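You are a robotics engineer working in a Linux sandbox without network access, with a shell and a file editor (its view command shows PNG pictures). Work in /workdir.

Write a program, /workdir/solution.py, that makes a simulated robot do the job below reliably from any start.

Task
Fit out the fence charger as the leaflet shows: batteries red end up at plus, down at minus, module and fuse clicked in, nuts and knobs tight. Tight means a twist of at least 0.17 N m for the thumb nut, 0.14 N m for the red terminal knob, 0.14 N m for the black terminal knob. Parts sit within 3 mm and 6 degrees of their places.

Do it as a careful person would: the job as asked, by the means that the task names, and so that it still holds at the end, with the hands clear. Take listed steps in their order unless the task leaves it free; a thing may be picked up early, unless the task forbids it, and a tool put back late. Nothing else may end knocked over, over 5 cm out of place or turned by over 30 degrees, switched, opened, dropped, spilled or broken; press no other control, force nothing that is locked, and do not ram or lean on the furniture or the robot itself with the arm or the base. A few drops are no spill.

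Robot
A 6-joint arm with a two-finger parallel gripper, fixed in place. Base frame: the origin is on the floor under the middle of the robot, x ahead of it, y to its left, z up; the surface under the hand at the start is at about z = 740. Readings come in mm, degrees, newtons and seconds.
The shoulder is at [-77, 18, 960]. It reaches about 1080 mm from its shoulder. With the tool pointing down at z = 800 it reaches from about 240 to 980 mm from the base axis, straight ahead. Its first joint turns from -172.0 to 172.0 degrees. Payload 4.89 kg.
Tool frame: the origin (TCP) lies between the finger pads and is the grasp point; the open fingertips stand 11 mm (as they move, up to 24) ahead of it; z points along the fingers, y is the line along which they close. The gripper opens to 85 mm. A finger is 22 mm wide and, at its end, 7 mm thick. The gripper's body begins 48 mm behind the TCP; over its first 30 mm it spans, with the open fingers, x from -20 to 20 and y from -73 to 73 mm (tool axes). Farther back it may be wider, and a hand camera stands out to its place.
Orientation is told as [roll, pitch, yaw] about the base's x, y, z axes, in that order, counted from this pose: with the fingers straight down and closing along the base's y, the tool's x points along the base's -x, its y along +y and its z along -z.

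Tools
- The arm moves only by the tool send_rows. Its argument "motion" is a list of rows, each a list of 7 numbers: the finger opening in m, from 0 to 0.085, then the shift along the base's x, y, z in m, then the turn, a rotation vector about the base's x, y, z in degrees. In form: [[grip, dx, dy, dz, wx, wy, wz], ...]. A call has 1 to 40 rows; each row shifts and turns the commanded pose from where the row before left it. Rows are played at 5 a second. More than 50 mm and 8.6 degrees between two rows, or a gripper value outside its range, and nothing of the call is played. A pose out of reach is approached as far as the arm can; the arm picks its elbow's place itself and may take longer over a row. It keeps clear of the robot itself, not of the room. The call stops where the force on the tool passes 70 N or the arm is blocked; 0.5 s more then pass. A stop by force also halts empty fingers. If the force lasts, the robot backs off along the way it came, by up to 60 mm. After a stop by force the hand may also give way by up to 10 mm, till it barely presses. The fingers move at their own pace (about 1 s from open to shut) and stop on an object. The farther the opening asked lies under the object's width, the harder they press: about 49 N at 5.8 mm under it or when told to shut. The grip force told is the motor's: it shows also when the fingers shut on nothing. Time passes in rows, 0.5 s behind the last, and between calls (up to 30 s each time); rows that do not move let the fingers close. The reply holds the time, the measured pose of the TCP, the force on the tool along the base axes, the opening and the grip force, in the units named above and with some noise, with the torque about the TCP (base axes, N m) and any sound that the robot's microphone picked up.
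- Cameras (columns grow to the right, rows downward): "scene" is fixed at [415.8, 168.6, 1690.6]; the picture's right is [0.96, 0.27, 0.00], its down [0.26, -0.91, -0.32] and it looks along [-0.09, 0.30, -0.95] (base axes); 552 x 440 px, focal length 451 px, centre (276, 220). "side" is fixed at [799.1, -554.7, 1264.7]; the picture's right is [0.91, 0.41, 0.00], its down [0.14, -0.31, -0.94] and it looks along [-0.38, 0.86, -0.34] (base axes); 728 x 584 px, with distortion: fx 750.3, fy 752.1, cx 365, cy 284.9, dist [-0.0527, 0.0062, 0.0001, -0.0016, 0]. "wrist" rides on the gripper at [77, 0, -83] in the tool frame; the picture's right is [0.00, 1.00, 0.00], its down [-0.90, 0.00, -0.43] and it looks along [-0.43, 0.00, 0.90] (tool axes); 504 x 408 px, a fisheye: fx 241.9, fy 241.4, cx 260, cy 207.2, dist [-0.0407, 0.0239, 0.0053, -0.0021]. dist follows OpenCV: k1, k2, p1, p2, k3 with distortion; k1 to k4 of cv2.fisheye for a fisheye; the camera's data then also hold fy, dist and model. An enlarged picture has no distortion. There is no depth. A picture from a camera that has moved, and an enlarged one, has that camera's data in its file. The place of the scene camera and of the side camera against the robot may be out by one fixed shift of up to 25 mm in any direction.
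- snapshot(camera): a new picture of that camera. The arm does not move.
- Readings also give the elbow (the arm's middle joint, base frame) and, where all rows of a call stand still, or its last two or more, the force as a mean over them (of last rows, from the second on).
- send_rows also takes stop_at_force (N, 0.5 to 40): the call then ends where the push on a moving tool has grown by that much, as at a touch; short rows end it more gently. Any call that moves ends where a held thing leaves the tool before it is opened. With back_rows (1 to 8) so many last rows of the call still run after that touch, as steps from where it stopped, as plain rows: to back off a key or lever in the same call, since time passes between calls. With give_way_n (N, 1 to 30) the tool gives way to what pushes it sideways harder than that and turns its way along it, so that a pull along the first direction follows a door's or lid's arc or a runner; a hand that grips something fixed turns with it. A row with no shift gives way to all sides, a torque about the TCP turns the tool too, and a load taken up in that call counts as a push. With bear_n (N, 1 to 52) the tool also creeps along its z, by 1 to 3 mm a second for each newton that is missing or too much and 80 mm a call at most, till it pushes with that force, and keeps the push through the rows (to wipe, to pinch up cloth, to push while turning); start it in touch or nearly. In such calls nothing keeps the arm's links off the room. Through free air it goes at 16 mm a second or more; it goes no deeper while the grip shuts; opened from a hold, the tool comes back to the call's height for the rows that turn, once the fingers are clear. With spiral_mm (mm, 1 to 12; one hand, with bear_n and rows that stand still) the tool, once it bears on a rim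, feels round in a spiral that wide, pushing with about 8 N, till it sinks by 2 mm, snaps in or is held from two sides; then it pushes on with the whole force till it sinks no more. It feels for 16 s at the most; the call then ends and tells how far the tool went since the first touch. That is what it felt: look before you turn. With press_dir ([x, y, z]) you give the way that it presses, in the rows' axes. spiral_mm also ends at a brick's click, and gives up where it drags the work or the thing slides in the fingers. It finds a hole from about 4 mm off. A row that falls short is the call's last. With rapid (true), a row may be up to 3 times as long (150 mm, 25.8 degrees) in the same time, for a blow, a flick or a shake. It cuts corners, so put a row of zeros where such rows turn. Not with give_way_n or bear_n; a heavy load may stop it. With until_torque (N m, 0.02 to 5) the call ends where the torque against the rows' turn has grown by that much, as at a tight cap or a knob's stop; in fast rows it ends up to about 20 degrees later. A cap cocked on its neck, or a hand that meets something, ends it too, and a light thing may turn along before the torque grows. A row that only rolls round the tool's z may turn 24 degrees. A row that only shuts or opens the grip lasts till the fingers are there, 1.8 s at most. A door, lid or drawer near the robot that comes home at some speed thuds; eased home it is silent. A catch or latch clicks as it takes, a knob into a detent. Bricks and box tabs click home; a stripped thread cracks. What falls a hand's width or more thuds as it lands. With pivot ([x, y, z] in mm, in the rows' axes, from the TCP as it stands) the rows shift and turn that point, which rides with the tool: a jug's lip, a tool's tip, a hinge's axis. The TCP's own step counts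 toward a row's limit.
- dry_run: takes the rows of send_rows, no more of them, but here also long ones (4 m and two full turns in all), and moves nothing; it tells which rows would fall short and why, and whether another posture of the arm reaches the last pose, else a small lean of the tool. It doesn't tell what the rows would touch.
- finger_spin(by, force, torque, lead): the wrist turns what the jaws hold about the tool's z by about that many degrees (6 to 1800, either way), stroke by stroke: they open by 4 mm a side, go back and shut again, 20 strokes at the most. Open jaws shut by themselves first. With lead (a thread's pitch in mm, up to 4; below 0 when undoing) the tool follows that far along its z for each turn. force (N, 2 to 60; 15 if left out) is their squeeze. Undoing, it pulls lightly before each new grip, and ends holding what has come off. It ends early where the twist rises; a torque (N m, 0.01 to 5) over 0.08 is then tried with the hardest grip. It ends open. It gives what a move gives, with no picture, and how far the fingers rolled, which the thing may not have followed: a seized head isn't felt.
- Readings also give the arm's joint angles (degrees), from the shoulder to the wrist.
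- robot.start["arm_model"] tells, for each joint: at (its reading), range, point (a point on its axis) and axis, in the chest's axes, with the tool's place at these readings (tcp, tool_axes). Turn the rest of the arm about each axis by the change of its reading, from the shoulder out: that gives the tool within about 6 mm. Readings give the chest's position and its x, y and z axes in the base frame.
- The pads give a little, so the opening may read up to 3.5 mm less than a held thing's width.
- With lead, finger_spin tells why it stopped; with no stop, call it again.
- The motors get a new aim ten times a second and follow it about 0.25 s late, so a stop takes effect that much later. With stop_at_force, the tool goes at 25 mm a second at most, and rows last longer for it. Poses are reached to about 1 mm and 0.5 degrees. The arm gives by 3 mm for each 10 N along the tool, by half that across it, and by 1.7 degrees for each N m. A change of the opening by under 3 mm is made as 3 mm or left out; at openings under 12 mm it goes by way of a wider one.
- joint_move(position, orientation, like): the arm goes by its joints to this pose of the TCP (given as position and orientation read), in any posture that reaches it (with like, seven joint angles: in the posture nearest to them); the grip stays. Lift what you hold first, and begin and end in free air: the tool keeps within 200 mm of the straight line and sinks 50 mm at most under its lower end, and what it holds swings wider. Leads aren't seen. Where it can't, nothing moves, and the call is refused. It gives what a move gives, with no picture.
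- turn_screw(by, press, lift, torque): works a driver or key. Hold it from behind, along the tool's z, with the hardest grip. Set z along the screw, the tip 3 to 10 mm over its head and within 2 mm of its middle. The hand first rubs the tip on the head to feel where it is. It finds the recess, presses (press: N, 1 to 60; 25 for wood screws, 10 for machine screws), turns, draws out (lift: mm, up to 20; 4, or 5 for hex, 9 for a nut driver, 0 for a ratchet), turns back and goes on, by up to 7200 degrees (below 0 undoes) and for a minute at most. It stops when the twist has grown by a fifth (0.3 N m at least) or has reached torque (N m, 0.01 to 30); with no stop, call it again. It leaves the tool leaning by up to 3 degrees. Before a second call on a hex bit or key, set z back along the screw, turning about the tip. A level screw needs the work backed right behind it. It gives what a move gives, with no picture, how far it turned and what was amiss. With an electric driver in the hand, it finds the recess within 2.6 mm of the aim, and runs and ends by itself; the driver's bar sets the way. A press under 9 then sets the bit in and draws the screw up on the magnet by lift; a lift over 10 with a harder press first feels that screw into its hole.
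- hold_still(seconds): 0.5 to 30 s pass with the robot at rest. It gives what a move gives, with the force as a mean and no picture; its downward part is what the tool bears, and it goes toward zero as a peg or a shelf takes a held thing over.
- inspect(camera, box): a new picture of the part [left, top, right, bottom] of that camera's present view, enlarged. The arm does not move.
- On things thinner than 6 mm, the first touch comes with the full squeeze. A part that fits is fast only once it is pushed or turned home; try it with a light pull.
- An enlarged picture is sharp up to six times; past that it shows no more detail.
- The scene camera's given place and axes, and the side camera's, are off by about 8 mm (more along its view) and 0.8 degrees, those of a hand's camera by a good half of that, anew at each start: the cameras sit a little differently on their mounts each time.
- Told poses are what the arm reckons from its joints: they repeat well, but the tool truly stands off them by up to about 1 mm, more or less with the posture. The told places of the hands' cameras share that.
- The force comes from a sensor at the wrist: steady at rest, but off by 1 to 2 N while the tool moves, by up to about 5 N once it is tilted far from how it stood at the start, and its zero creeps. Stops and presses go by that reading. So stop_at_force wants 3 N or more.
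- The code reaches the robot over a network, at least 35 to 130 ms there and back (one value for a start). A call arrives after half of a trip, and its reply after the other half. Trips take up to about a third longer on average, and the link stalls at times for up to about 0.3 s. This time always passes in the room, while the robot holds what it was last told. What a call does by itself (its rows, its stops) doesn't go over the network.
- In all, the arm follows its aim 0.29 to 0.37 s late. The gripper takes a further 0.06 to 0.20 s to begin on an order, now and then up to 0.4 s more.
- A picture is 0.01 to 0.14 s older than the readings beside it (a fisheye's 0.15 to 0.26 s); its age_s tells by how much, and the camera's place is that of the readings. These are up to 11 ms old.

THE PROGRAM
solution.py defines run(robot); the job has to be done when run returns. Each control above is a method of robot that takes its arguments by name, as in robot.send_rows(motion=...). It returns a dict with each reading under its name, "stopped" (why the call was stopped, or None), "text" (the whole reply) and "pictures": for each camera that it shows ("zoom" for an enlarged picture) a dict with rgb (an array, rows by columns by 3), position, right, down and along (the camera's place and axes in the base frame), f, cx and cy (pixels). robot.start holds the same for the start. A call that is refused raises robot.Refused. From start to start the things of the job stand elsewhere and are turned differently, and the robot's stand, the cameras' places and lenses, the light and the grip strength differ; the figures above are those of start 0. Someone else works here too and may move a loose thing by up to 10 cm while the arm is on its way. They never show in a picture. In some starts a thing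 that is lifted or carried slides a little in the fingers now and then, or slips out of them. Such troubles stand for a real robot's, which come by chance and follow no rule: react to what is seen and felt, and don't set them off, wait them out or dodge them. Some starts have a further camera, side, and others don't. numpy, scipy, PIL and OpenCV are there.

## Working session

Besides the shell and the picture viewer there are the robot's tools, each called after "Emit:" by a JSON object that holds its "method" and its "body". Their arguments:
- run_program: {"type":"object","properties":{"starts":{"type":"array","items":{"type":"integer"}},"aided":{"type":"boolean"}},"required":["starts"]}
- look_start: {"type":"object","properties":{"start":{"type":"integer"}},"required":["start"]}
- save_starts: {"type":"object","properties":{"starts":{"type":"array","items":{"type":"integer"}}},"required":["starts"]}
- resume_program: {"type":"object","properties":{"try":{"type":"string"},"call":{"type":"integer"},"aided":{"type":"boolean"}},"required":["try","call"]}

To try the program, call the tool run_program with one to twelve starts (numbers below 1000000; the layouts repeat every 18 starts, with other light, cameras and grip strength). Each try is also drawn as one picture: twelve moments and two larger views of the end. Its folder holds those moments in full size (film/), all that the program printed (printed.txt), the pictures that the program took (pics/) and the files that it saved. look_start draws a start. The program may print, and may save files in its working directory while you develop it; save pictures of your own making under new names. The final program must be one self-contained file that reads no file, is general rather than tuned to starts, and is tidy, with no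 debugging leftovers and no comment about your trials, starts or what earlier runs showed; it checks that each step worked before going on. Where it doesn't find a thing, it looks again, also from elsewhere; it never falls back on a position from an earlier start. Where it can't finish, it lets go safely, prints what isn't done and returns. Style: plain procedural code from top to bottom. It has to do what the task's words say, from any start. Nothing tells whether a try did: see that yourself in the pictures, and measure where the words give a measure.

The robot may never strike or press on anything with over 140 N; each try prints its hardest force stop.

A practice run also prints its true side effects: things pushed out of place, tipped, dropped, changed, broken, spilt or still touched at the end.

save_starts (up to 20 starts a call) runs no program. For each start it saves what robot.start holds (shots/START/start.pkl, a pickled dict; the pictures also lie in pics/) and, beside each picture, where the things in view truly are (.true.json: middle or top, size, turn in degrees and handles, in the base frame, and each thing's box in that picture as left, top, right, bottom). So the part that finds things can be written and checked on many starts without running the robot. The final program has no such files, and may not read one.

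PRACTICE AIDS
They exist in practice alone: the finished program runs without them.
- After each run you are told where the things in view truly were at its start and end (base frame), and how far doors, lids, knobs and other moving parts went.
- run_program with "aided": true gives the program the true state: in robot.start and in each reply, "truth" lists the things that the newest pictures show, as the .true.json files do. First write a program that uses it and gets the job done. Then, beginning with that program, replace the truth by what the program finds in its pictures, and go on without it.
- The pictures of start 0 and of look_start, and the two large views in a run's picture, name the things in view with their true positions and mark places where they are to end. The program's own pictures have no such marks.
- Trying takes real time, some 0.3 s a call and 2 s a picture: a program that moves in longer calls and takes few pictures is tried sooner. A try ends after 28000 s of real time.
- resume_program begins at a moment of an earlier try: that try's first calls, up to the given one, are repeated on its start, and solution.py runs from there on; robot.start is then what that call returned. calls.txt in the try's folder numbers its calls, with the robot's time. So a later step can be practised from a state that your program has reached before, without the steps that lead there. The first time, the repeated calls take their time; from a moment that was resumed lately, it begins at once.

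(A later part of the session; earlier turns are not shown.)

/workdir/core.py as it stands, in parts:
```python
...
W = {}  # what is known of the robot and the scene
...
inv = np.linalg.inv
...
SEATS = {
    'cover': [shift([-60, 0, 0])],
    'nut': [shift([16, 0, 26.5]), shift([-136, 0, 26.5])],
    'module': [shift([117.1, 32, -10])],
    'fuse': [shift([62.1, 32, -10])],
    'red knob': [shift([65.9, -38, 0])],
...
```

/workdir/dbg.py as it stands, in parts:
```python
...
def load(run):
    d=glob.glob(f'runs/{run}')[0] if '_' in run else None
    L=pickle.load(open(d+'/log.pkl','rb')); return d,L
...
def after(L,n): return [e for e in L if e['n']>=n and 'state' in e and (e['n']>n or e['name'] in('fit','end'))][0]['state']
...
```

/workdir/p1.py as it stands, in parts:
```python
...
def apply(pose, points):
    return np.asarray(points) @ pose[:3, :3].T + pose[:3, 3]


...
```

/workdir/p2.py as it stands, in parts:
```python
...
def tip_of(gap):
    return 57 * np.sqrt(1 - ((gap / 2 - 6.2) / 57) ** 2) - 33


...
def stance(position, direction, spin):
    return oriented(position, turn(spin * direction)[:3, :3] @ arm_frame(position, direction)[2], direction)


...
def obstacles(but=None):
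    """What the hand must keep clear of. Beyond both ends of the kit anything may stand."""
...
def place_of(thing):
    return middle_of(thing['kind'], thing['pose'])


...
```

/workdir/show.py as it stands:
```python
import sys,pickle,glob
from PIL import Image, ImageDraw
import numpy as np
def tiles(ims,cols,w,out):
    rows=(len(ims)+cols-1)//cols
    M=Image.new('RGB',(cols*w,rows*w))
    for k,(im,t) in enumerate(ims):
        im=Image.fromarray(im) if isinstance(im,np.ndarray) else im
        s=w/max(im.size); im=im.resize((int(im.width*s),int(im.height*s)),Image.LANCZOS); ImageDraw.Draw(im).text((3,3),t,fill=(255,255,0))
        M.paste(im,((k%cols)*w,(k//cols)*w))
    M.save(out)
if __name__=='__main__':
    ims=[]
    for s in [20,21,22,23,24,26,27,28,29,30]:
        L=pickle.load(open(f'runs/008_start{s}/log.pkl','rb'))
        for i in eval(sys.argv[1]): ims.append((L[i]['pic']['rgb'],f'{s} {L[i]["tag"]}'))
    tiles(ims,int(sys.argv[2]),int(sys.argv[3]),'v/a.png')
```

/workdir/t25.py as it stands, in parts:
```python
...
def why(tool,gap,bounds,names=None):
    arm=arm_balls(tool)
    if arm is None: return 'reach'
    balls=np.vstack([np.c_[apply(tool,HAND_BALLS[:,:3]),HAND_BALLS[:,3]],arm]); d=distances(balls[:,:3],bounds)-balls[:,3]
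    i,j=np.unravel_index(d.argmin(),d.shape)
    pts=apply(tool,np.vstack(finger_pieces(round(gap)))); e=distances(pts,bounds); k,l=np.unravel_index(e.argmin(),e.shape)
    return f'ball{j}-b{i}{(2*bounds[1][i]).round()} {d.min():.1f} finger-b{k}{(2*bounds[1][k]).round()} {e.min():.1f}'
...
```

```bash
cd /workdir; sed -n 560,1120p p2.py
```

```text
        guesses = [t for t in W['things'] if t['kind'] == kind and all(norm(place_of(t) - d) > 15 for d in dismissed)]
        if not guesses:
            break
        guess = max(guesses, key=merit)
        view = look_at(place_of(guess), 290, swing)
        if view:
            take_in(view)
        seen = [t for t in W['things'] if t['kind'] == kind and view and t['view'] is view
                and norm(place_of(t) - place_of(guess)) < 60]
        nearest = thing = min(seen, key=lambda t: norm(place_of(t) - place_of(guess)), default=None)
        if kind == W['astray'] or (thing and (thing['score'] < LEAST_SCORE[kind] + .08 or not among_the_kit(thing))):
            thing = examine(thing or guess)
        if thing:
            W['ends'] = [min(W['ends'][0], along_bench(thing)), max(W['ends'][1], along_bench(thing))]
            return thing
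        dismissed.append(place_of(guess))
        W['things'] = [t for t in W['things'] if t is not guess and t is not nearest]
    return None


def find(kind):
    """A loose part of this kind. If none is known, the table and the case are searched, from two sides."""
    for swing in ((0, 40, -40)[len(W['troubles']) % 3], 55):
        dismissed = []
        for place in ['known'] + SURVEY[:3] + ['case'] + SURVEY[3:]:
            if place == 'case':
                W['astray'] = kind
                survey_case(kind, refind_case(swing))
            elif place != 'known':
                survey([place], swing)
            thing = confirmed(kind, swing, dismissed)
            if thing:
                return thing
    raise LookupError(f'no loose {kind} is to be seen')


def height_on(kind, seat, view):
    """How far over its seat a part stands in a view; None if it is not there."""
    if view is None:
        return None
    others = planes_at([('case', W['case'])] + [(k, W['case'] @ other) for k, other in W['fitted'] if other is not seat])
    poses = [raised(W['case'] @ seat, height) for height in np.arange(0, ENTRY[kind] + 3, 2.)]
    pose, score = best_match(kind, poses, view, 0, others, freedoms=FREE[:3] * [[.03], [.03], [1]])
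    height = pose[2, 3] - poses[0][2, 3]
    print('  seen', kind, 'height', round(height, 1), 'score', round(score, 2))  # dbg
    return height if score > (LEAST_SCORE[kind] if kind in THREADED else .4) else None


# ------------------------------------------------------------------ choosing grips

def open_seats(kind):
    if kind == 'battery':
        seats = [shift([*bore, -BORE_DEPTH]) if plus else shift([*bore, BATTERY_LENGTH - BORE_DEPTH]) @ UPTURNED
                 for bore, plus in zip(BORES, W['plus'])]
    else:
        seats = SEATS[kind]
    return [seat for seat in seats if not any(k == kind and norm(s[:2, 3] - seat[:2, 3]) < 1 for k, s in W['fitted'])]


def turns_of(kind):
    """The turns about its own axis after which a part is the same."""
    return [turn(angle * Z) for angle in range(0, 360, 15 if kind in ROUND else 180)]


def grips_on(kind, pose, bounds):
    """The ways in which the hand can take a part in this pose, easiest first."""
    (thin, wide), heights = GRIPS[kind]
    axis, corners = pose[:3, 2], np.vstack(corners_at([(kind, pose)]))
    standing = abs(axis[2]) > .7
    leans = [45 if kind == 'battery' or axis[2] < 0 else 25] if standing else [35, 45, 55] + [70] * (kind == 'fuse')
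    leans = [0] + leans + [-lean for lean in leans]
    if standing and kind in ROUND:
        closings = [(pose[:3, :3] @ towards(angle), thin, leans) for angle in range(0, 180, 15)]
    else:
        closings = [(pose[:3, 1], thin, leans), (pose[:3, 0], wide, leans), (axis, length_of(kind), (0, 30, -30))]
    grips = []
    for (closing, width, leans), sign in itertools.product(closings, (1, -1)):
        for lean in leans if width and abs(closing[2]) < .4 else ():
            up = (Z - closing[2] * closing) / norm(closing[:2])
            z = turn(lean * closing)[:3, :3] @ -up
            height = width / 2 if closing is axis else heights[int(z @ axis > -.5) + int(z @ axis > .5)]
            if kind in THREADED and abs(lean) > 30:  # a leaning finger must not reach past the far end
                height = 13.5 if z @ axis < 0 else length_of(kind) - 13.5
            tool = oriented(pose[:3, 3] + height * axis - GRIP_AHEAD * z, np.cross(sign * closing, z), z)
            lowest = (apply(tool, finger_pieces(round(width))[0]) @ up).min()
            least_lift = max(0., (corners @ up).min() + 1.5 - lowest)
            overlap = (corners @ up).max() - lowest - least_lift
            lifts = [0] + [lift for lift in (1.5, 4, 9) if overlap > 5 + 1.5 * lift]
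            cost = awkwardness(tool) + 2 * (closing is axis) + 3 * (0 < abs(lean) < 35) + 10 * abs(closing[2])
            options = [dict(tool=shift((least_lift + lift) * up + aside * np.cross(closing, up)) @ tool,
                            opening=width + spare, cost=cost + lift / 2 + abs(aside) + (16 - spare) / 8 + 4 * (spare < 8))
                       for spare in (16, 11, 8, 5) for lift in lifts for aside in (0, 6, -6)]
            grip = cheapest(options, lambda option: tightness(option['tool'], width, option['opening'], bounds))
            if grip:
                grips.append(dict(grip, width=width, hold=inv(pose) @ grip['tool'], kind=kind, origin=pose))
    return sorted(grips, key=lambda grip: grip['cost'])


def placing_for(grip, bounds, spares=(6,)):
    """The best open seat for a gripped part, with how far short of it and how wide the hand is to let go."""
    kind, options = grip['kind'], []
    for seat, own_turn in itertools.product(open_seats(kind), turns_of(kind)):
        tool = W['case'] @ seat @ own_turn @ grip['hold']
        cost = awkwardness(tool)
        if kind == 'battery':  # far bores first, so that no battery stands in the way of the next
            cost += (900 - norm(apply(W['case'], seat[:3, 3] * [1, 1, 0]) - W['shoulder'])) / 40
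        for short, spare in itertools.product(SHORT_OF_SEAT[kind], spares):
            options.append(dict(seat=seat @ own_turn, short=short, spare=spare, tool=raised(tool, short),
                                cost=cost + short / (1 if kind in PLUGS else 6) + 6 - spare))
    return cheapest(options, lambda o: tightness(o['tool'], grip['width'], grip['width'] + o['spare'], bounds))


def grip_for_seat(grips, bounds):
    """The best of the easiest few grips that take a part straight to a seat, or None."""
    placings = ((grip, placing_for(grip, bounds)) for grip in grips)
    plans = itertools.islice(((grip['cost'] + way['cost'], grip) for grip, way in placings if way), 3)
    return min(plans, key=lambda plan: plan[0], default=(0, None))[1]


def rests_for(kind, bounds):
    """Poses in which a part may be set down to be taken anew, handiest first."""
    if kind == 'fuse':
        yield from W['case'] @ FUSE_ON_COVER
    spots = [spot for spot in W['bare'].values() if spot is not None
             and np.sort(distances(spot[None] + 10 * Z, bounds)[:, 0])[1] > 65]
    spots.sort(key=lambda spot: norm(spot - W['bench'][:3, 3]) + 2 * abs(norm((spot - W['shoulder'])[:2]) - 560))
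    for (orientation, height, period), spot in itertools.product(SET_DOWN[kind], spots[:24:3]):
        for yaw in (0, 180, 30, -30, 150, -150, 60, -60, 120, -120) if period else (0,):
            rest = turn((heading(W['shoulder'] - spot) + 90 + yaw) * Z) @ orientation
            yield shift(spot + height * Z - middle_of(kind, rest) * [1, 1, 0]) @ rest


def ways_to_set_down(kind, grips, bounds):
    """For each resting pose that can be reached, the best grip and the pose that it gives the part."""
    for pose in rests_for(kind, bounds):
        options = [dict(grip=grip, pose=pose @ own_turn, tool=pose @ own_turn @ grip['hold'])
                   for grip in grips for own_turn in turns_of(kind)]
        options = [dict(option, cost=option['grip']['cost'] + awkwardness(option['tool']))
                   for option in options if abs(option['tool'][2, 1]) < .1]
        best = cheapest(options, lambda o: tightness(o['tool'], o['grip']['width'], o['grip']['width'] + 9, bounds))
        if best:
            yield best['grip'], best['pose']


def plan_for(thing, choosy):
    """A grip that takes a part straight to a seat, or else a grip and a better place from which to take it."""
    kind, bounds = thing['kind'], obstacles(but=thing)
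    grips = grips_on(kind, thing['pose'], bounds)
    direct = grip_for_seat(grips, bounds)
    poor = direct and (direct['cost'] > grips[0]['cost'] + 4 if kind in PLUGS else direct['hold'][2, 2] > -.8)
    if direct and not (poor and choosy):
        return direct, None
    plans = [(direct, None)] if direct else []
    for grip, rest in ways_to_set_down(kind, grips, bounds):
        askew = (nudged(rest, by * FREE[5]) for by in (-5, 5))
        if all(grip_for_seat(grips_on(kind, pose, bounds), bounds) for pose in askew):
            return grip, rest
        plans.append((grip, rest))
    if not plans:
        W['troubles'].append(shift(place_of(thing)))
        raise RuntimeError(f'there is no room to grip the {kind}')
    return plans[0]


# ------------------------------------------------------------------ handling parts

def pick_up(thing, grip):
    kind, W['aim'] = thing['kind'], grip['tool']
    travel(raised(grip['tool'], HOVER), grip['opening'])
    view = hand_view(np.vstack(corners_at([(kind, thing['pose'])])), 55)
    others = planes_at([('case', W['case'])] + [(t['kind'], t['pose']) for t in W['things'] if t is not thing])
    pose, score = best_match(kind, [thing['pose']], view, 6, others)
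    print('  close look', twist_between(thing['pose'], pose).round(1), round(score, 2))  # dbg
    if score < LEAST_SCORE[kind] - .1:
        raise RuntimeError(f'the {kind} is no longer where it was')
    if not right_way_up(kind, pose, view) and kind != W['astray']:
        raise RuntimeError(f'the {kind} lies another way than it seemed')
    if kind == 'battery':
        pose = refine(kind, pose, [view, thing['view']], UPRIGHT_MOVES, 3., others)[0]
    thing['pose'], tool = pose, pose @ grip['hold']
    moved = norm(tool[:3, 3] - grip['tool'][:3, 3]) > 2
    if moved and tightness(tool, grip['width'], grip['opening'], obstacles(but=thing)) == np.inf:
        raise RuntimeError(f'the {kind} has to be taken another way')
    settle(raised(tool, 36))
    touched = lower(32, 5., 4.)
    if not touched:
        settle(raised(tool, 4))
        touched = lower(4, 4., 1.)
    if touched and height_over(tool) > 2.5:
        raise RuntimeError(f'something is in the way of the fingers at the {kind}')
    if touched:
        move(raised(W['tool'], 1.5), pause=1)
    hold = inv(pose) @ W['tool']
    hold = hold @ shift((inv(hold) - inv(grip['hold']))[1, 3] * Y)  # the fingers centre the part
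    jaws(grip['width'] - 9, pause=2)
    print('  gripped', kind, 'gap', W['gap'], 'force', W['force'].round(1), 'touched', touched)  # dbg
    if abs(W['gap'] - grip['width'] + .5) > 3.5:
        jaws(grip['opening'])
        raise RuntimeError(f'the fingers did not get hold of the {kind}')
    W['things'] = [t for t in W['things'] if t is not thing]
    W['held'] = dict(grip, hold=hold, origin=pose)
    if send([3 * FREE[2]] * 3, stop_at_force=25.):
        move(tool, pause=1)
        let_go(grip['opening'] - grip['width'])
        raise RuntimeError(f'the {kind} is held fast')
    send([12 * FREE[2]] * 4)


def measure_hold():
    """Measures how the held part sits between the fingers. The farther it has slid, the plainer that must show."""
    held = W['held']
    kind, expected = held['kind'], W['tool'] @ inv(held['hold'])
    x, y, z = W['tool'][:3, :3].T
    pinch, none = apply(W['tool'], GRIP_AHEAD * Z), np.zeros(3)
    view = hand_view(np.vstack(corners_at([(kind, expected)])))
    freedoms = np.array([np.r_[.15 * x, none], np.r_[.15 * z, none], np.r_[.05 * y, none],
                         np.r_[.2 * np.radians(np.cross(y, expected[:3, 3] - pinch)), .2 * y], np.r_[none, .05 * z]])
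    fits = [refine(kind, expected, [view], freedoms * [[.3], [.15], [1], [.05], [.3]], 1.5),
            refine(kind, expected, [view], freedoms, 2.5)]
    for angles in ([0], range(-40, 41, 5)):
        poses = [shift(pinch) @ turn(angle * y) @ shift(-pinch) @ expected for angle in angles]
        pose = best_match(kind, poses, view, 12, margin=1.8, plane=W['tool'] @ ON_SIDE, freedoms=freedoms)[0]
        fits.append(refine(kind, pose, [view], freedoms, 1.5))

    def merit(pose, support):
        slide, tilt = middle_of(kind, pose) - middle_of(kind, expected), twist_between(expected, pose)[3:]
        return support + match(kind, pose, view, 1.8, none[None])[0] - .04 * norm(slide) - .02 * norm(tilt)

    pose, support = max(fits, key=lambda fit: merit(*fit))
    print('  hold', (inv(W['tool']) @ pose)[:3, 3].round(1) - inv(held['hold'])[:3, 3].round(1), (W['tool'][:3, :3].T @ twist_between(expected, pose)[3:]).round(1), round(support, 2), [k for k, f in enumerate(fits) if f[0] is pose])  # dbg
    if support > .4:
        held['hold'] = inv(pose) @ W['tool']


def let_go(spare):
    width, W['held'] = W['held']['width'], None
    jaws(width + spare, pause=1)


def set_down(pose):
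    """Sets the held part down in this pose."""
    kind = W['held']['kind']
    travel(raised(pose @ W['held']['hold'], HOVER))
    measure_hold()
    settle(raised(pose @ W['held']['hold'], 14))
    zero = W['force']
    lower(17)
    ease(zero)
    let_go(9)
    withdraw()
    W['things'].append(dict(kind=kind, pose=pose, score=1.2, view=None))


def line_up():
    """Carries the held part over an open seat and measures both there; gives the placing."""
    kind, case_checked = W['held']['kind'], False
    for _ in range(5):
        placing = placing_for(W['held'], obstacles(), (6, 4, 3))
        if placing is None:
            raise RuntimeError(f'the {kind} cannot reach its seat in this grip')
        W['aim'], seated = placing['tool'], W['case'] @ placing['seat']
        above = raised(seated @ W['held']['hold'], ENTRY[kind] + 45)
        aside = -125 * W['bench'][:3, 1] * (kind == 'cover')  # the cover would hide the case
        travel(shift(aside) @ above)
        around = level_grid(np.r_[seated[:2, 3], W['case'][2, 3]], 70, 140).reshape(-1, 3)
        if not track_case(hand_view(around)) and not case_checked:
            refind_case()
            case_checked = True
            continue
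        if aside.any():
            travel(above)
        before = W['held']['hold']
        measure_hold()
        change = twist_between(before, W['held']['hold'])
        if norm(change[:3]) < 5 and norm(change[3:]) < 6:
            return placing
    raise RuntimeError(f'the {kind} does not sit still in the fingers')


def push(force, zero, most_depth):
    """Pushes down step by step to a click, a force or a depth; gives how far it went on after it first bore."""
    start, bearing = W['tool'], None
    for _ in range(18):
        pressure = W['force'][2] - zero[2]
        if bearing is None and pressure > 3:
            bearing = W['tool']
        if 'snap' in W['heard'] or pressure > force or -height_over(start) > most_depth:
            break
        send([-1.1 * FREE[2]] * 2 + [STILL] * 2)
        print('    push', round(-height_over(start), 1), (W['force'] - zero).round(1), W['heard'])  # dbg
    advance = -height_over(start if bearing is None else bearing)
    ease(zero)
    return advance


# Where a part is tried, as distance and direction from the seat's middle, and with which multiple of the usual push.
TRIALS = ([(0, 0, 1)] + [(1.5, angle, 1) for angle in (90, 270, 0, 180)] + [(0, 0, 1.8)]
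          + [(2.1, angle, 1.3) for angle in range(45, 360, 90)] + [(3.2, angle, 1.3) for angle in range(0, 360, 45)])


def feel_in(placing):
    """Lowers the held part into or onto its seat. Where it lands on the rim, it is tried round about."""
    kind, entry = W['held']['kind'], ENTRY[W['held']['kind']]
    for number, (radius, angle, harder) in enumerate(TRIALS):
        goal = W['case'] @ shift(radius * towards(angle)) @ placing['seat'] @ W['held']['hold']
        settle(raised(goal, entry + 3.5))
        zero = W['force']
        lower(entry + 3.5 - placing['short'], 4.5 * (1 if kind in PLUGS else harder))
        inside = height_over(goal) < entry - (6 if kind in THREADED else 3)
        if kind in PLUGS and not inside:  # a socket resists from its mouth on, but gives way
            inside = push(15 * harder, zero, 4.5) > 2.2
        print('  try', number, 'in by', round(entry - height_over(goal), 1), inside, 'force', (W['force'] - zero).round(1), 'off', twist_between(goal, W['tool'])[:2].round(1), W['heard'])  # dbg
        if inside:
            return goal, zero
        move(raised(W['tool'], 6), pause=2)
        if number % 3 == 0:
            measure_hold()
    raise RuntimeError(f'the {kind} does not go onto its seat')


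def put_in():
    """Takes the held part to a seat and lets it go there; gives the seat."""
    kind, placing = W['held']['kind'], line_up()
    W['heard'] = ''
    goal, zero = feel_in(placing)
    if kind in PLUGS:
        push(46., zero, height_over(goal) - (placing['short'] or -3))
    elif kind not in THREADED:
        for _ in range(3):
            left = height_over(goal) - placing['short']
            if left > 1.5:
                ease(zero)
                lower(left, 8.)
                print('  again', round(height_over(goal) - placing['short'], 1), (W['force'] - zero).round(1))  # dbg
    ease(zero)
    let_go(placing['spare'])
    if kind not in THREADED:
        withdraw()
    return placing['seat']


# ------------------------------------------------------------------ making parts fast

def press_home(kind, seat, height):
    """Presses on a part's top with the fingertips; gives how far over its seat it then is."""
    seated = W['case'] @ seat
    top = np.vstack(corners_at([(kind, seated)]))[:, 2].max()
    zero = press_point(np.r_[seated[:2, 3], top + height], height + 4)
    push(25. if kind == 'cover' else 50., zero, height + 4)
    left = W['tool'][2, 3] - tip_of(0) - top
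    withdraw()
    print('  pressed', kind, round(left, 1), W['heard'])  # dbg
    return left


def roll(angle, step=24., **options):
    count = int(np.ceil(abs(angle) / step))
    return send([np.r_[0, 0, 0, angle / count * W['tool'][:3, 2]]] * count + [STILL], **options)


def tighten(kind, first, last):
    """Turns on in small steps with the hardest grip; gives the greatest twist reached."""
    width, wanted = GRIPS[kind][0][0], LEAST_TWIST[kind] + .11
    if spin_of(W['tool']) > last - 70:
        roll(max(first, last - 90) - spin_of(W['tool']))
    rest = np.mean([note(W['robot'].hold_still(seconds=.5))['wrist_torque'][2] for _ in range(2)])
    jaws(width - 9, pause=1)
    twists = [0.]
    while max(twists) < wanted and max(twists[-6:]) + (len(twists) < 7) > .06 and spin_of(W['tool']) < last - 3:
        roll(5. if twists[-1] < .15 else 2.5)
        twists.append(W['twist'] - rest)
        print('    tighten', round(spin_of(W['tool']), 1), round(twists[-1], 3), W['gap'], W['heard'])  # dbg
        if sum(twist > wanted - .05 for twist in twists) > 3:
            break
    jaws(width + 8, pause=1)
    return max(twists)


def screw_home(kind, seat):
    """Runs a nut or knob down its thread, stroke by stroke, and tightens it. False if that fails."""
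    width = GRIPS[kind][0][0]
    place = (W['case'] @ seat)[:3, 3] + ((3.5 if kind == 'nut' else 6.) + tip_of(width)) * Z
    bounds = obstacles()
    free = [spin for spin in range(-160, 161, 10) if clearance(stance(place, -Z, spin), width + 9, bounds) > 2.5]
    arc = max(np.split(free, np.flatnonzero(np.diff(free) > 10) + 1), key=len)
    if len(arc) < 5:
        raise RuntimeError(f'there is no room to turn the {kind}')
    first, last = arc[0] + 4, arc[-1] - 4
    W['opening'] = width + 9.
    if W['tool'][2, 2] > -.99 or norm(W['tool'][:3, 3] - place) > 20 or not first <= spin_of(W['tool']) <= last:
        withdraw(40)
        travel(stance(place + 45 * Z, -Z, first))
    settle(stance(np.r_[place[:2], W['tool'][2, 3]], -Z, spin_of(W['tool'])))
    if lower(W['tool'][2, 3] - place[2], 5., 4.):
        withdraw()
        return False
    turned = 0.  # dbg
    for _ in range(int(3600 / (last - first)) + 2):
        if spin_of(W['tool']) > first + 5:
            roll(first - spin_of(W['tool']))
        if norm(W['tool'][:3, 3] - place) > 1.3:
            settle(stance(place, -Z, spin_of(W['tool'])))
        zero, rest, begun = W['force'], W['twist'], spin_of(W['tool'])  # dbg
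        jaws(width - 5)
        if W['squeeze'] < 10 or W['gap'] < width - 3.5:
            break
        stopped = roll(last - spin_of(W['tool']), until_torque=.1)
        turned += spin_of(W['tool']) - begun  # dbg
        print('  stroke', round(turned), 'twist', round(W['twist'] - rest, 3), 'force', (W['force'] - zero).round(1), 'gap', W['gap'], (stopped or '')[:40], W['heard'])  # dbg
        jaws(width + 8)
        twist = tighten(kind, first, last) if 'torque' in (stopped or '') else 0.
        if twist > LEAST_TWIST[kind] + .06:
            print('  screwed', kind, round(turned))  # dbg
            print(f'The {kind} is tightened to {twist:.2f} N m.')
            withdraw()
            return True
    jaws(width + 8)
    withdraw()
    return False


def height_seen(kind, seat):
    """How far over its seat a part stands; looked at from more sides unless it is plainly home. None if it is gone."""
    corners = np.vstack(corners_at([(kind, W['case'] @ seat)]))
    heights = [height_on(kind, seat, hand_view(corners, 60))]
    for swing in (0, 60, -60):
        if heights[-1] is None or (heights[-1] > 2.5 and kind in THREADED):
            heights.append(height_on(kind, seat, look_at(corners.mean(0), 220, swing, 25, 70)))
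    return min((height for height in heights if height is not None), default=None)


def make_fast(kind, seat):
    """Sees to it that a part which was let go at its seat is home. False if it is not there."""
    if kind in PLUGS and 'snap' in W['heard']:
        return True
    tight = kind in THREADED and screw_home(kind, seat)
    height = height_seen(kind, seat)
    if height is None:
        return tight
    if kind in PLUGS or (height > 2.5 and kind not in THREADED):
        height = press_home(kind, seat, ENTRY[kind] if kind in PLUGS else height)
    if kind in THREADED and (height > 2.5 or not tight):
        raise RuntimeError(f'the {kind} is not screwed home')
    return -3 < height <= 2.5 or (kind in PLUGS and 'snap' in W['heard'])


# ------------------------------------------------------------------ the job

ORDER = ['battery'] * 6 + ['cover', 'nut', 'nut', 'module', 'fuse', 'red knob', 'black knob']


def missing():
    kinds = list(ORDER)
    for kind, _ in W['fitted']:
        kinds.remove(kind)
    return kinds


def free_the_hand():
    """Lifts the hand clear and puts a held part back where it came from."""
    if W['tool'][2, 3] < W['table'] + 150:
        if not W['held'] and W['opening'] < W['gap'] - 2:
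            jaws(W['gap'] + 8)
        withdraw()
    if W['held']:
        set_down(W['held']['origin'])


def fetch(kind):
    """Gets a part of this kind into the hand, in a grip that takes it to a seat."""
    for moves in range(5):
        thing = find(kind)
        grip, rest = plan_for(thing, choosy=moves < (1 if kind in PLUGS else 3 if kind in THREADED else 0))
        print(kind, 'at', place_of(thing).round(), round(thing['score'], 2), 'grip', grip['width'], grip['opening'], round(grip['cost'], 1), 'lean', round(np.degrees(np.arccos(min(1, -grip['tool'][2, 2])))), 'rest', rest is not None)  # dbg
        pick_up(thing, grip)
        if rest is None:
            return
        W['aim'] = rest @ grip['hold']
        set_down(rest)
    raise RuntimeError(f'the {kind} cannot be taken in a fitting grip')


def fit(kind):
    """Fits one part of this kind, starting afresh whenever something goes amiss."""
    seat = None
    if W['astray'] != kind:
        W['astray'] = None
    for attempt in range(14):
        W['aim'] = None
        try:
            if attempt:
                spot = apply(inv(W['bench']), W['tool'][:3, 3])[:2]
                free_the_hand()
                view = refind_case()
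                if seat is None and kind == 'battery':  # it may have dropped right into a bore
                    seat = next((s for s in open_seats(kind) if height_on(kind, s, view) is not None), None)
                if seat is None:
                    survey_case(kind, view)
                    survey([spot])
            if seat is None:
                fetch(kind)
                seat = put_in()
            if make_fast(kind, seat):
                W['fitted'].append((kind, seat))
                print('fitted', kind)  # dbg
                return
            seat = None
            raise RuntimeError(f'the {kind} is not on its seat')
        except (RuntimeError, W['robot'].Refused) as trouble:
            print(f'Trying again: {trouble}.')
            W['troubles'] += [W['aim']] * (W['aim'] is not None)
            W['astray'] = kind
    raise LookupError(f'the {kind} could not be fitted')


def review_batteries():
    """Strikes from the list any battery that is not seen in its bore the right way up."""
    doubtful = [seat for _, seat in W['fitted']]
    for swing in (0, 60, -60):
        if doubtful:
            view = look_at(apply(W['case'], SEATS['cover'][0][:3, 3]), 260, swing, 10, 100)
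            doubtful = [seat for seat in doubtful if height_on('battery', seat, view) is None]
    W['fitted'] = [(kind, seat) for kind, seat in W['fitted'] if not any(seat is other for other in doubtful)]


def begin(robot):
    W.clear()
    W.update(robot=robot, mount=np.eye(4), table=740., wood=np.float32([.39, -.44, 4.5]), heard='', held=None,
             things=[], fitted=[], felt=[], troubles=[], aim=None, astray=None, tray=[], bare={}, ends=[-300., 300.],
             lens=robot.start['pictures']['wrist'],
             shoulder=np.array(robot.start['chest position']) + robot.start['arm_model']['point'][0])
    note(robot.start)
    W['opening'] = min(85., W['gap'])
    W['camera'] = inv(W['tool']) @ view_of(W['lens'], True)['told']
    W['case'] = W['bench'] = W['leaflet'] = shift(-1000 * Z)


def run(robot):
    begin(robot)
    try:
        find_case()
        calibrate()
        survey(SURVEY[:3])
        for _ in range(2 * len(ORDER)):
            if missing()[:1] == ['cover']:
                review_batteries()
            if missing():
                fit(missing()[0])
    except (RuntimeError, LookupError, robot.Refused) as trouble:
        print(f'Stopped: {trouble}.')
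    try:
        free_the_hand()
        if W['case'][2, 3] > 0:
            look_at(W['case'][:3, 3], 380)
    except (RuntimeError, robot.Refused) as trouble:
        print(f'The hand stays where it is: {trouble}.')
    print('Not done: ' + ', '.join(missing()) if missing() else 'Done: the fence charger is fitted out.')
```

```bash
cd /workdir; cat dbg.py; echo ------; cat t63.py; echo ------; cat t25.py; echo -----; cat calls.py; ls runs | tail -30; nproc
```

```text
import pickle,json,glob,sys,numpy as np,cv2
from PIL import Image
import core
from core import *
from show import tiles
np.set_printoptions(suppress=True,precision=2,linewidth=200)
def load(run):
    d=glob.glob(f'runs/{run}')[0] if '_' in run else None
    L=pickle.load(open(d+'/log.pkl','rb')); return d,L
def view(d,L,n):
    e=[e for e in L if e['n']==n and 'state' in e and e['name'] in('inspect','snapshot')][0]
    k=[x['n'] for x in L if x['name']=='inspect'].index(n); f=sorted(glob.glob(f'{d}/pics/*_zoom.png'),key=lambda f:int(f.split('/')[-1].split('_')[0]))[k]; j=json.load(open(f[:-4]+'.json'))
    j['rgb']=np.array(Image.open(f).convert('RGB')); W.clear(); W.update(e['state']); W.setdefault('astray',None)
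    v=view_of(j,'zoom' in f); v['hand']=[apply(W['tool'],p) for p in finger_pieces(round(W['gap']))+[PALM]]; v['screens']=[planes_of(p) for p in v['hand']]
    v['truth']=e['reply'].get('truth'); v['im']=j['rgb'].copy(); v['by']=e['by']; return v
def draw(v,kind,pose,col=(0,255,255),others=()):
    _,u,_,_,seen=outline(kind,pose,v,others)
    for q in u[seen]: cv2.circle(v['im'],tuple(np.round(q*4).astype(int)),4,col,-1,shift=2)
def after(L,n): return [e for e in L if e['n']>=n and 'state' in e and (e['n']>n or e['name'] in('fit','end'))][0]['state']
def overlay(d,L,n):
    v=view(d,L,n); s=after(L,n); held=[(W['held']['kind'],W['tool']@inv(s['held']['hold'] if s['held'] else W['held']['hold']))] if W['held'] else []
    o=planes_at(fitted_parts()+held)
    draw(v,'case',s['case'],others=o); draw(v,'leaflet',s['leaflet'],(255,0,0),planes_at([('case',s['case'])]))
    for k,p in held: draw(v,k,p,(255,255,0))
    for t in s['things']: draw(v,t['kind'],t['pose'],(255,0,255))
    return v['im'],f'{d[5:]} {n} {v["by"][-2]}'
if __name__=='__main__':
    ims=[]
    for a in sys.argv[2:]:
        r,ns=a.split(':'); d,L=load(r)
        ims+=[overlay(d,L,int(n)) for n in ns.split(',')]
    tiles(ims,min(4,len(ims)),int(sys.argv[1]),'v/a.png')
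------
from dbg import *
import time
d,L=load('015_start14')
for ns in ((194,196,201),(201,203,210),(237,239,244),(244,246)):
    vs=[view(d,L,n) for n in ns]
    v=vs[0]; s=after(L,ns[0]); g=[t for t in s['things'] if t['kind']=='module'][0]
    t0=time.time(); pose,sc=fit_freely('module',g['pose'],vs,planes_at([('case',W['case'])]+[(t['kind'],t['pose']) for t in W['things'] if t['kind']=='holder']))
    print(ns,apply(pose,24*Z),pose[:3,2],sc,round(time.time()-t0,1),[t for t in v['truth'] if 'module' in t['name']])
d,L=load('015_start5'); vs=[view(d,L,n) for n in (163,165)]; g=[t for t in after(L,163)['things'] if t['kind']=='module'][0]
pose,sc=fit_freely('module',g['pose'],vs,planes_at([('case',W['case'])])); print(apply(pose,24*Z),pose[:3,2],g['pose'][:3,2],sc,[t for t in vs[0]['truth'] if 'module' in t['name']])
d,L=load('015_start7'); vs=[view(d,L,n) for n in (405,407)]; g=[t for t in after(L,405)['things'] if t['kind']=='black knob'][0]
pose,sc=fit_freely('black knob',g['pose'],vs,planes_at([('case',W['case'])])); print(apply(pose,11*Z),pose[:3,2],g['pose'][:3,2],sc,[t for t in vs[0]['truth'] if 'black' in t['name']])
print(identify('black knob',vs[0],project(vs[0],place_of(g)),W['table'],[]))
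------
from dbg import *
import core
def why(tool,gap,bounds,names=None):
    arm=arm_balls(tool)
    if arm is None: return 'reach'
    balls=np.vstack([np.c_[apply(tool,HAND_BALLS[:,:3]),HAND_BALLS[:,3]],arm]); d=distances(balls[:,:3],bounds)-balls[:,3]
    i,j=np.unravel_index(d.argmin(),d.shape)
    pts=apply(tool,np.vstack(finger_pieces(round(gap)))); e=distances(pts,bounds); k,l=np.unravel_index(e.argmin(),e.shape)
    return f'ball{j}-b{i}{(2*bounds[1][i]).round()} {d.min():.1f} finger-b{k}{(2*bounds[1][k]).round()} {e.min():.1f}'
def study(run,n,kind):
    d,L=load(run); W.clear(); W.update(after(L,n)); th=max([t for t in W['things'] if t['kind']==kind],key=lambda t:t['score'])
    print('==',run,n,place_of(th),'case y toward robot:',W['case'][:3,1]@(W['shoulder']-W['case'][:3,3])>0,'axis heading rel',wrap(heading(th['pose'][:3,2])-heading(W['shoulder']-place_of(th))).round())
    b=obstacles(but=th)
    for g in grips_on(kind,th["pose"],b):
        s=''
        for seat in open_seats(kind)[:1]:
            for t in turns_of(kind):
                tool=W['case']@seat@t@g['hold']; back=-tool[:3,2]; lean=np.degrees(np.arccos(back[2]))
                if lean<80: s+=f"\n      lean {lean:.0f} aside {wrap(heading(back)-heading(W['shoulder']-tool[:3,3])):.0f} spin {spin_of(tool):.0f} awk {awkwardness(tool):.1f} "+why(tool,g['width']+6,b)
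        if s: print('  grip',g['width'],round(g['cost'],1),'lean',np.degrees(np.arccos(-g['tool'][2,2])).round(),'spin',round(spin_of(g['tool'])),s)
if __name__=='__main__':
    study('010_start3',370,'fuse'); study('010_start9',614,'module')
-----
from dbg import *
d,L=load(sys.argv[1]); a,b=int(sys.argv[2]),int(sys.argv[3]); name=sys.argv[4] if len(sys.argv)>4 else None
for e in L:
    if a<=e['n']<=b and 'reply' in e:
        r=e['reply']; ts=[(t['centre'],t['yaw'],t['tilt']) for t in r.get('truth') or [] if name and name in t['name']]
        print(e['n'],e['by'][-3:-1],e['rows'],r.get('position'),r.get('wrist_force'),r.get('finger_gap'),(r.get('stopped') or '')[8:50],r.get('heard') or '',ts if e['name']=='inspect' else '')
014_start5
014_start7
015_start14
015_start17
015_start2
015_start5
015_start7
015_start9
016_start108
016_start109
016_start110
016_start111
017_start200
017_start201
017_start202
017_start203
017_start204
017_start205
018_start206
018_start207
018_start208
018_start209
018_start210
018_start211
018_start212
018_start213
018_start214
018_start215
018_start221
018_start222
2
```

```bash
cd /workdir; grep -v -E "tighten|stroke|  case|push|  try|  hold" runs/018_start212/log.txt | tail -70 | cut -c1-220
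```

```text
409 901s   examined nut [199.9 569.5 749.5] [0.01 0.01 1.  ] 0.84 was [200.  569.6 749.9] [0. 0. 1.] 0.87
409 901s nut at [200. 570. 750.] 0.84 grip 24 40 0.1 lean 0 rest False
411 912s   close look [-0.5  0.4  0.   0.  -0.   0.2] 0.87
420 927s   gripped nut gap 24.4 force [ 0.1 -0.4 -0.5] touched False
474 1041s   screwed nut 2161
476 1043s   seen nut height -0.6 score 0.89
476 1043s fitted nut
476 1043s == fit ('module',)
478 1046s module at [532. 566. 776.] 0.95 grip 44 60 0.0 lean 0 rest False
480 1049s   close look [-0.6 -0.2  0.   0.   0.   0.1] 0.85
485 1058s   gripped module gap 44.0 force [-0.3  0.8 -0.9] touched False
488 1061s CHAOS drop module 4 8
489 1065s Trying again: the module slipped out of the fingers.
502 1087s   examined module [455.6 570.7 755.5] [ 0.  1. -0.] 0.79 was [455.6 570.7 755.9] [0. 1. 0.] 0.74
502 1087s module at [456. 571. 755.] 0.79 grip 44 60 5.7 lean 35 rest False
504 1109s   close look [ 0.5 -0.1  0.  -0.  -0.  -0. ] 0.88
510 1119s   gripped module gap 44.0 force [-0.6  0.4  0.7] touched False
543 1170s fitted module
543 1170s == fit ('fuse',)
545 1173s fuse at [351. 393. 745.] 0.99 grip 29 45 0.3 lean 0 rest True
547 1176s   close look [-0.2 -0.2  0.  -0.   0.   0.2] 0.91
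551 1185s   gripped fuse gap 28.8 force [-0.7 -0.2 -0.4] touched False
554 1188s CHAOS drop fuse 2 6
555 1192s Trying again: the fuse slipped out of the fingers.
568 1215s   examined fuse [337.7 446.  745. ] [-0.01  1.   -0.  ] 0.9 was [337.5 445.7 745.4] [0. 1. 0.] 0.96
568 1215s fuse at [338. 446. 745.] 0.9 grip 29 45 0.8 lean 35 rest True
570 1230s   close look [-0.  -0.5  0.   0.   0.   0.2] 0.87
576 1240s   gripped fuse gap 29.2 force [ 0.3  0.8 -0.4] touched False
593 1273s   examined fuse [269.8 722.2 819.7] [ 0.02  1.   -0.02] 0.86 was [269.8 722.2 819.9] [0. 1. 0.] 0.99
593 1273s fuse at [270. 722. 820.] 0.86 grip 29 45 0.4 lean 70 rest False
595 1288s   close look [ 0.1 -0.2  0.  -0.   0.  -1.1] 0.66
604 1303s   gripped fuse gap 29.2 force [-0.4 -0.6  0.2] touched False
638 1356s fitted fuse
638 1356s == fit ('red knob',)
640 1359s red knob at [240. 502. 754.] 0.95 grip 25 41 0.0 lean 0 rest False
642 1362s   close look [-0.3  0.2  0.   0.   0.  -3. ] 0.88
651 1377s   gripped red knob gap 25.2 force [ 0.   0.  -0.2] touched False
653 1378s CHAOS drop red knob 0 4
654 1382s Trying again: the red knob slipped out of the fingers.
667 1404s   examined red knob [235.8 502.2 753.7] [0.01 0.   1.  ] 0.85 was [235.7 502.2 754.2] [0. 0. 1.] 0.97
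667 1404s red knob at [236. 502. 754.] 0.85 grip 25 41 0.2 lean 0 rest True
669 1434s   close look [ 0.1  0.2  0.  -0.   0.   0.5] 0.9
678 1449s   gripped red knob gap 24.8 force [ 0.1 -0.2 -0.8] touched False
696 1479s   examined red knob [157.9 547.6 753.4] [0.01 0.01 1.  ] 0.87 was [157.8 547.6 754.2] [0. 0. 1.] 0.95
696 1479s red knob at [158. 548. 753.] 0.87 grip 25 41 0.2 lean 1 rest True
698 1508s   close look [-0.1  0.3  0.  -0.  -0.   0.9] 0.94
704 1520s   gripped red knob gap 25.2 force [ 0.2 -0.1 -0.7] touched False
723 1552s   examined red knob [363.5 486.1 753.6] [0.01 0.   1.  ] 0.87 was [363.6 486.2 754.2] [0. 0. 1.] 0.92
723 1552s red knob at [364. 486. 754.] 0.87 grip 25 41 0.1 lean 0 rest True
725 1581s   close look [ 0.1 -0.1  0.  -0.  -0.  -0.5] 0.88
732 1592s   gripped red knob gap 24.8 force [ 0.2  0.5 -0.4] touched False
750 1623s   examined red knob [513.8 418.2 753.5] [0. 0. 1.] 0.86 was [513.9 418.4 754.2] [0. 0. 1.] 0.92
750 1623s red knob at [514. 418. 753.] 0.86 grip 25 41 9.0 lean 25 rest False
752 1636s   close look [ 0.5 -0.2  0.   0.  -0.  -5.7] 0.92
756 1645s   gripped red knob gap 25.2 force [-0.6 -0.1 -1.1] touched False
764 1659s Trying again: there is no room to turn the red knob.
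767 1663s Trying again: there is no room to turn the red knob.
769 1665s Trying again: there is no room to turn the red knob.
771 1666s Trying again: there is no room to turn the red knob.
773 1668s Trying again: there is no room to turn the red knob.
775 1670s Trying again: there is no room to turn the red knob.
777 1672s Trying again: there is no room to turn the red knob.
779 1673s Trying again: there is no room to turn the red knob.
781 1675s Trying again: there is no room to turn the red knob.
783 1676s Trying again: there is no room to turn the red knob.
785 1678s Trying again: there is no room to turn the red knob.
787 1680s Trying again: there is no room to turn the red knob.
789 1681s Trying again: there is no room to turn the red knob.
789 1681s Stopped: the red knob could not be fitted.
791 1683s Not done: red knob, black knob
```

```bash
cd /workdir; cat > t70.py <<'E'
from t25 import *
d,L=load('018_start212')
for n in (640,669,764):
    W.clear(); W.update(after(L,n))
    print(n,[(t['kind'],apply(inv(W['case']),place_of(t)).round(),round(t['score'],2)) for t in W['things']])
place=(W['case']@SEATS['red knob'][0])[:3,3]+(6+tip_of(25))*Z
b=obstacles()
for s in range(-160,161,20): print(s,why(stance(place,-Z,s),34,b))
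E
python t70.py
```

```text
640 [('red knob', array([  54., -224.,  -35.]), np.float64(0.95)), ('black knob', array([  82., -168.,  -35.]), np.float64(0.62)), ('holder', array([238., -24., -40.]), np.float64(0.53))]
669 [('red knob', array([ 66., -43.,  13.]), np.float64(0.47)), ('black knob', array([  81., -168.,  -35.]), np.float64(0.67)), ('holder', array([242., -24., -40.]), np.float64(0.49))]
764 [('red knob', array([ 66., -43.,  13.]), np.float64(0.47)), ('black knob', array([  82., -168.,  -35.]), np.float64(0.67)), ('holder', array([241., -24., -41.]), np.float64(0.53))]
-160 ball0-b21[25. 25. 10.] 42.3 finger-b27[27. 27. 18.] 2.0
-140 ball0-b21[25. 25. 10.] 41.5 finger-b27[27. 27. 18.] 0.5
-120 ball0-b21[25. 25. 10.] 42.4 finger-b27[27. 27. 18.] -0.5
-100 ball0-b21[25. 25. 10.] 44.8 finger-b27[27. 27. 18.] -1.3
-80 ball0-b21[25. 25. 10.] 48.4 finger-b27[27. 27. 18.] -1.3
-60 ball0-b23[44. 30. 38.] 49.8 finger-b27[27. 27. 18.] -0.5
-40 ball0-b23[44. 30. 38.] 50.8 finger-b27[27. 27. 18.] 0.5
-20 ball4-b21[25. 25. 10.] 48.1 finger-b27[27. 27. 18.] 2.0
0 ball4-b21[25. 25. 10.] 44.6 finger-b27[27. 27. 18.] 3.7
20 ball4-b21[25. 25. 10.] 42.3 finger-b27[27. 27. 18.] 2.0
40 ball4-b21[25. 25. 10.] 41.5 finger-b27[27. 27. 18.] 0.5
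60 ball4-b21[25. 25. 10.] 42.4 finger-b27[27. 27. 18.] -0.5
80 ball4-b21[25. 25. 10.] 44.8 finger-b27[27. 27. 18.] -1.3
100 ball4-b21[25. 25. 10.] 48.4 finger-b27[27. 27. 18.] -1.3
120 ball4-b23[44. 30. 38.] 49.8 finger-b27[27. 27. 18.] -0.5
140 ball4-b23[44. 30. 38.] 50.8 finger-b27[27. 27. 18.] 0.5
160 ball0-b21[25. 25. 10.] 48.1 finger-b27[27. 27. 18.] 2.0
```

```bash
cd /workdir; grep -v -E "tighten|stroke|  case|push|  try|  hold" runs/018_start222/log.txt | grep -n -A28 "CHAOS drop nut" | cut -c1-200 | head -50; python calls.py 018_start222 330 420 nut | grep inspect -v | grep "\[(" | cut -c1-260 | head -20
```

```text
93:328 735s CHAOS drop nut 3 7
94-329 739s Trying again: the nut slipped out of the fingers.
95-342 764s   examined nut [437.8 254.2 749.1] [0. 0. 1.] 0.86 was [437.9 254.2 749.1] [0. 0. 1.] 0.88
96-342 764s nut at [438. 254. 749.] 0.86 grip 24 40 11.6 lean 25 rest False
97-344 779s   close look [-0.  -0.4  0.   0.  -0.  -1.1] 0.88
98-349 789s   gripped nut gap 22.9 force [ 0.3 -0.2  0.7] touched False
99-395 906s   screwed nut 2168
100-397 908s   seen nut height -0.6 score 0.9
101-397 908s fitted nut
102-397 908s == fit ('nut',)
103-405 926s   examined nut [388.5 193.3 751.1] [-0.47 -0.88  0.06] 0.32 was [387.2 192.7 751.6] [0. 1. 0.] 0.46
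104-437 997s   examined nut [388.6 193.4 751.5] [-0.04  1.    0.01] 0.33 was [387.2 193.4 751.6] [0. 1. 0.] 0.43
105-461 1054s   examined nut [ 690.3 -366.5  767.2] [ 0.38  0.9  -0.23] 0.28 was [ 703.9 -361.   751.6] [0. 1. 0.] 0.48
106-469 1080s   examined nut [ 692.  -464.3  779.7] [-0.02  1.   -0.03] 0.31 was [ 695.8 -465.5  751.6] [0. 1. 0.] 0.61
107-477 1103s Stopped: no loose nut is to be seen.
108-479 1107s Not done: nut, module, fuse, red knob, black knob
332 ['refind_case', 'look_at'] 0 None None None   [([390.0, 192.0, 750.0], -47.0, 46), ([438.0, 254.0, 747.0], 131.0, 0)]
334 ['survey', 'look_at'] 0 None None None   [([390.0, 192.0, 750.0], -47.0, 46), ([438.0, 254.0, 747.0], 131.0, 0)]
336 ['confirmed', 'look_at'] 0 None None None   [([390.0, 192.0, 750.0], -47.0, 46), ([438.0, 254.0, 747.0], 131.0, 0)]
338 ['examine', 'look_at'] 0 None None None   [([390.0, 192.0, 750.0], -47.0, 46), ([438.0, 254.0, 747.0], 131.0, 0)]
340 ['examine', 'look_at'] 0 None None None   [([390.0, 192.0, 750.0], -47.0, 46), ([438.0, 254.0, 747.0], 131.0, 0)]
342 ['examine', 'look_at'] 0 None None None   [([390.0, 192.0, 750.0], -47.0, 46), ([438.0, 254.0, 747.0], 131.0, 0)]
344 ['fetch', 'pick_up'] 0 None None None   [([390.0, 192.0, 750.0], -47.0, 46), ([438.0, 254.0, 747.0], 131.0, 0)]
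353 ['put_in', 'line_up'] 0 None None None   [([390.0, 192.0, 750.0], -47.0, 46), ([593.0, 337.0, 881.0], 86.0, 2)]
354 ['line_up', 'measure_hold'] 0 None None None   [([390.0, 192.0, 750.0], -47.0, 46), ([593.0, 337.0, 881.0], 86.0, 2)]
397 ['make_fast', 'height_seen'] 0 None None None   [([390.0, 192.0, 750.0], -47.0, 46), ([594.0, 336.0, 821.0], 76.0, 0)]
399 ['confirmed', 'look_at'] 0 None None None   [([390.0, 192.0, 750.0], -47.0, 46), ([594.0, 336.0, 821.0], 76.0, 0)]
401 ['examine', 'look_at'] 0 None None None   [([390.0, 192.0, 750.0], -47.0, 46), ([594.0, 336.0, 821.0], 76.0, 0)]
403 ['examine', 'look_at'] 0 None None None   [([390.0, 192.0, 750.0], -47.0, 46), ([594.0, 336.0, 821.0], 76.0, 0)]
405 ['examine', 'look_at'] 0 None None None   [([390.0, 192.0, 750.0], -47.0, 46), ([594.0, 336.0, 821.0], 76.0, 0)]
407 ['survey', 'look_at'] 0 None None None   [([390.0, 192.0, 750.0], -47.0, 46), ([594.0, 336.0, 821.0], 76.0, 0)]
409 ['survey', 'look_at'] 0 None None None   [([390.0, 192.0, 750.0], -47.0, 46), ([594.0, 336.0, 821.0], 76.0, 0)]
411 ['survey', 'look_at'] 0 None None None   [([390.0, 192.0, 750.0], -47.0, 46), ([594.0, 336.0, 821.0], 76.0, 0)]
413 ['refind_case', 'look_at'] 0 None None None   [([390.0, 192.0, 750.0], -47.0, 46), ([594.0, 336.0, 821.0], 76.0, 0)]
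415 ['survey', 'look_at'] 0 None None None   [([390.0, 192.0, 750.0], -47.0, 46), ([594.0, 336.0, 821.0], 76.0, 0)]
417 ['survey', 'look_at'] 0 None None None   [([390.0, 192.0, 750.0], -47.0, 46), ([594.0, 336.0, 821.0], 76.0, 0)]
```

```bash
cd /workdir; python dbg.py 400 018_start222:399,401,403,405
```

```text
(no output)
```

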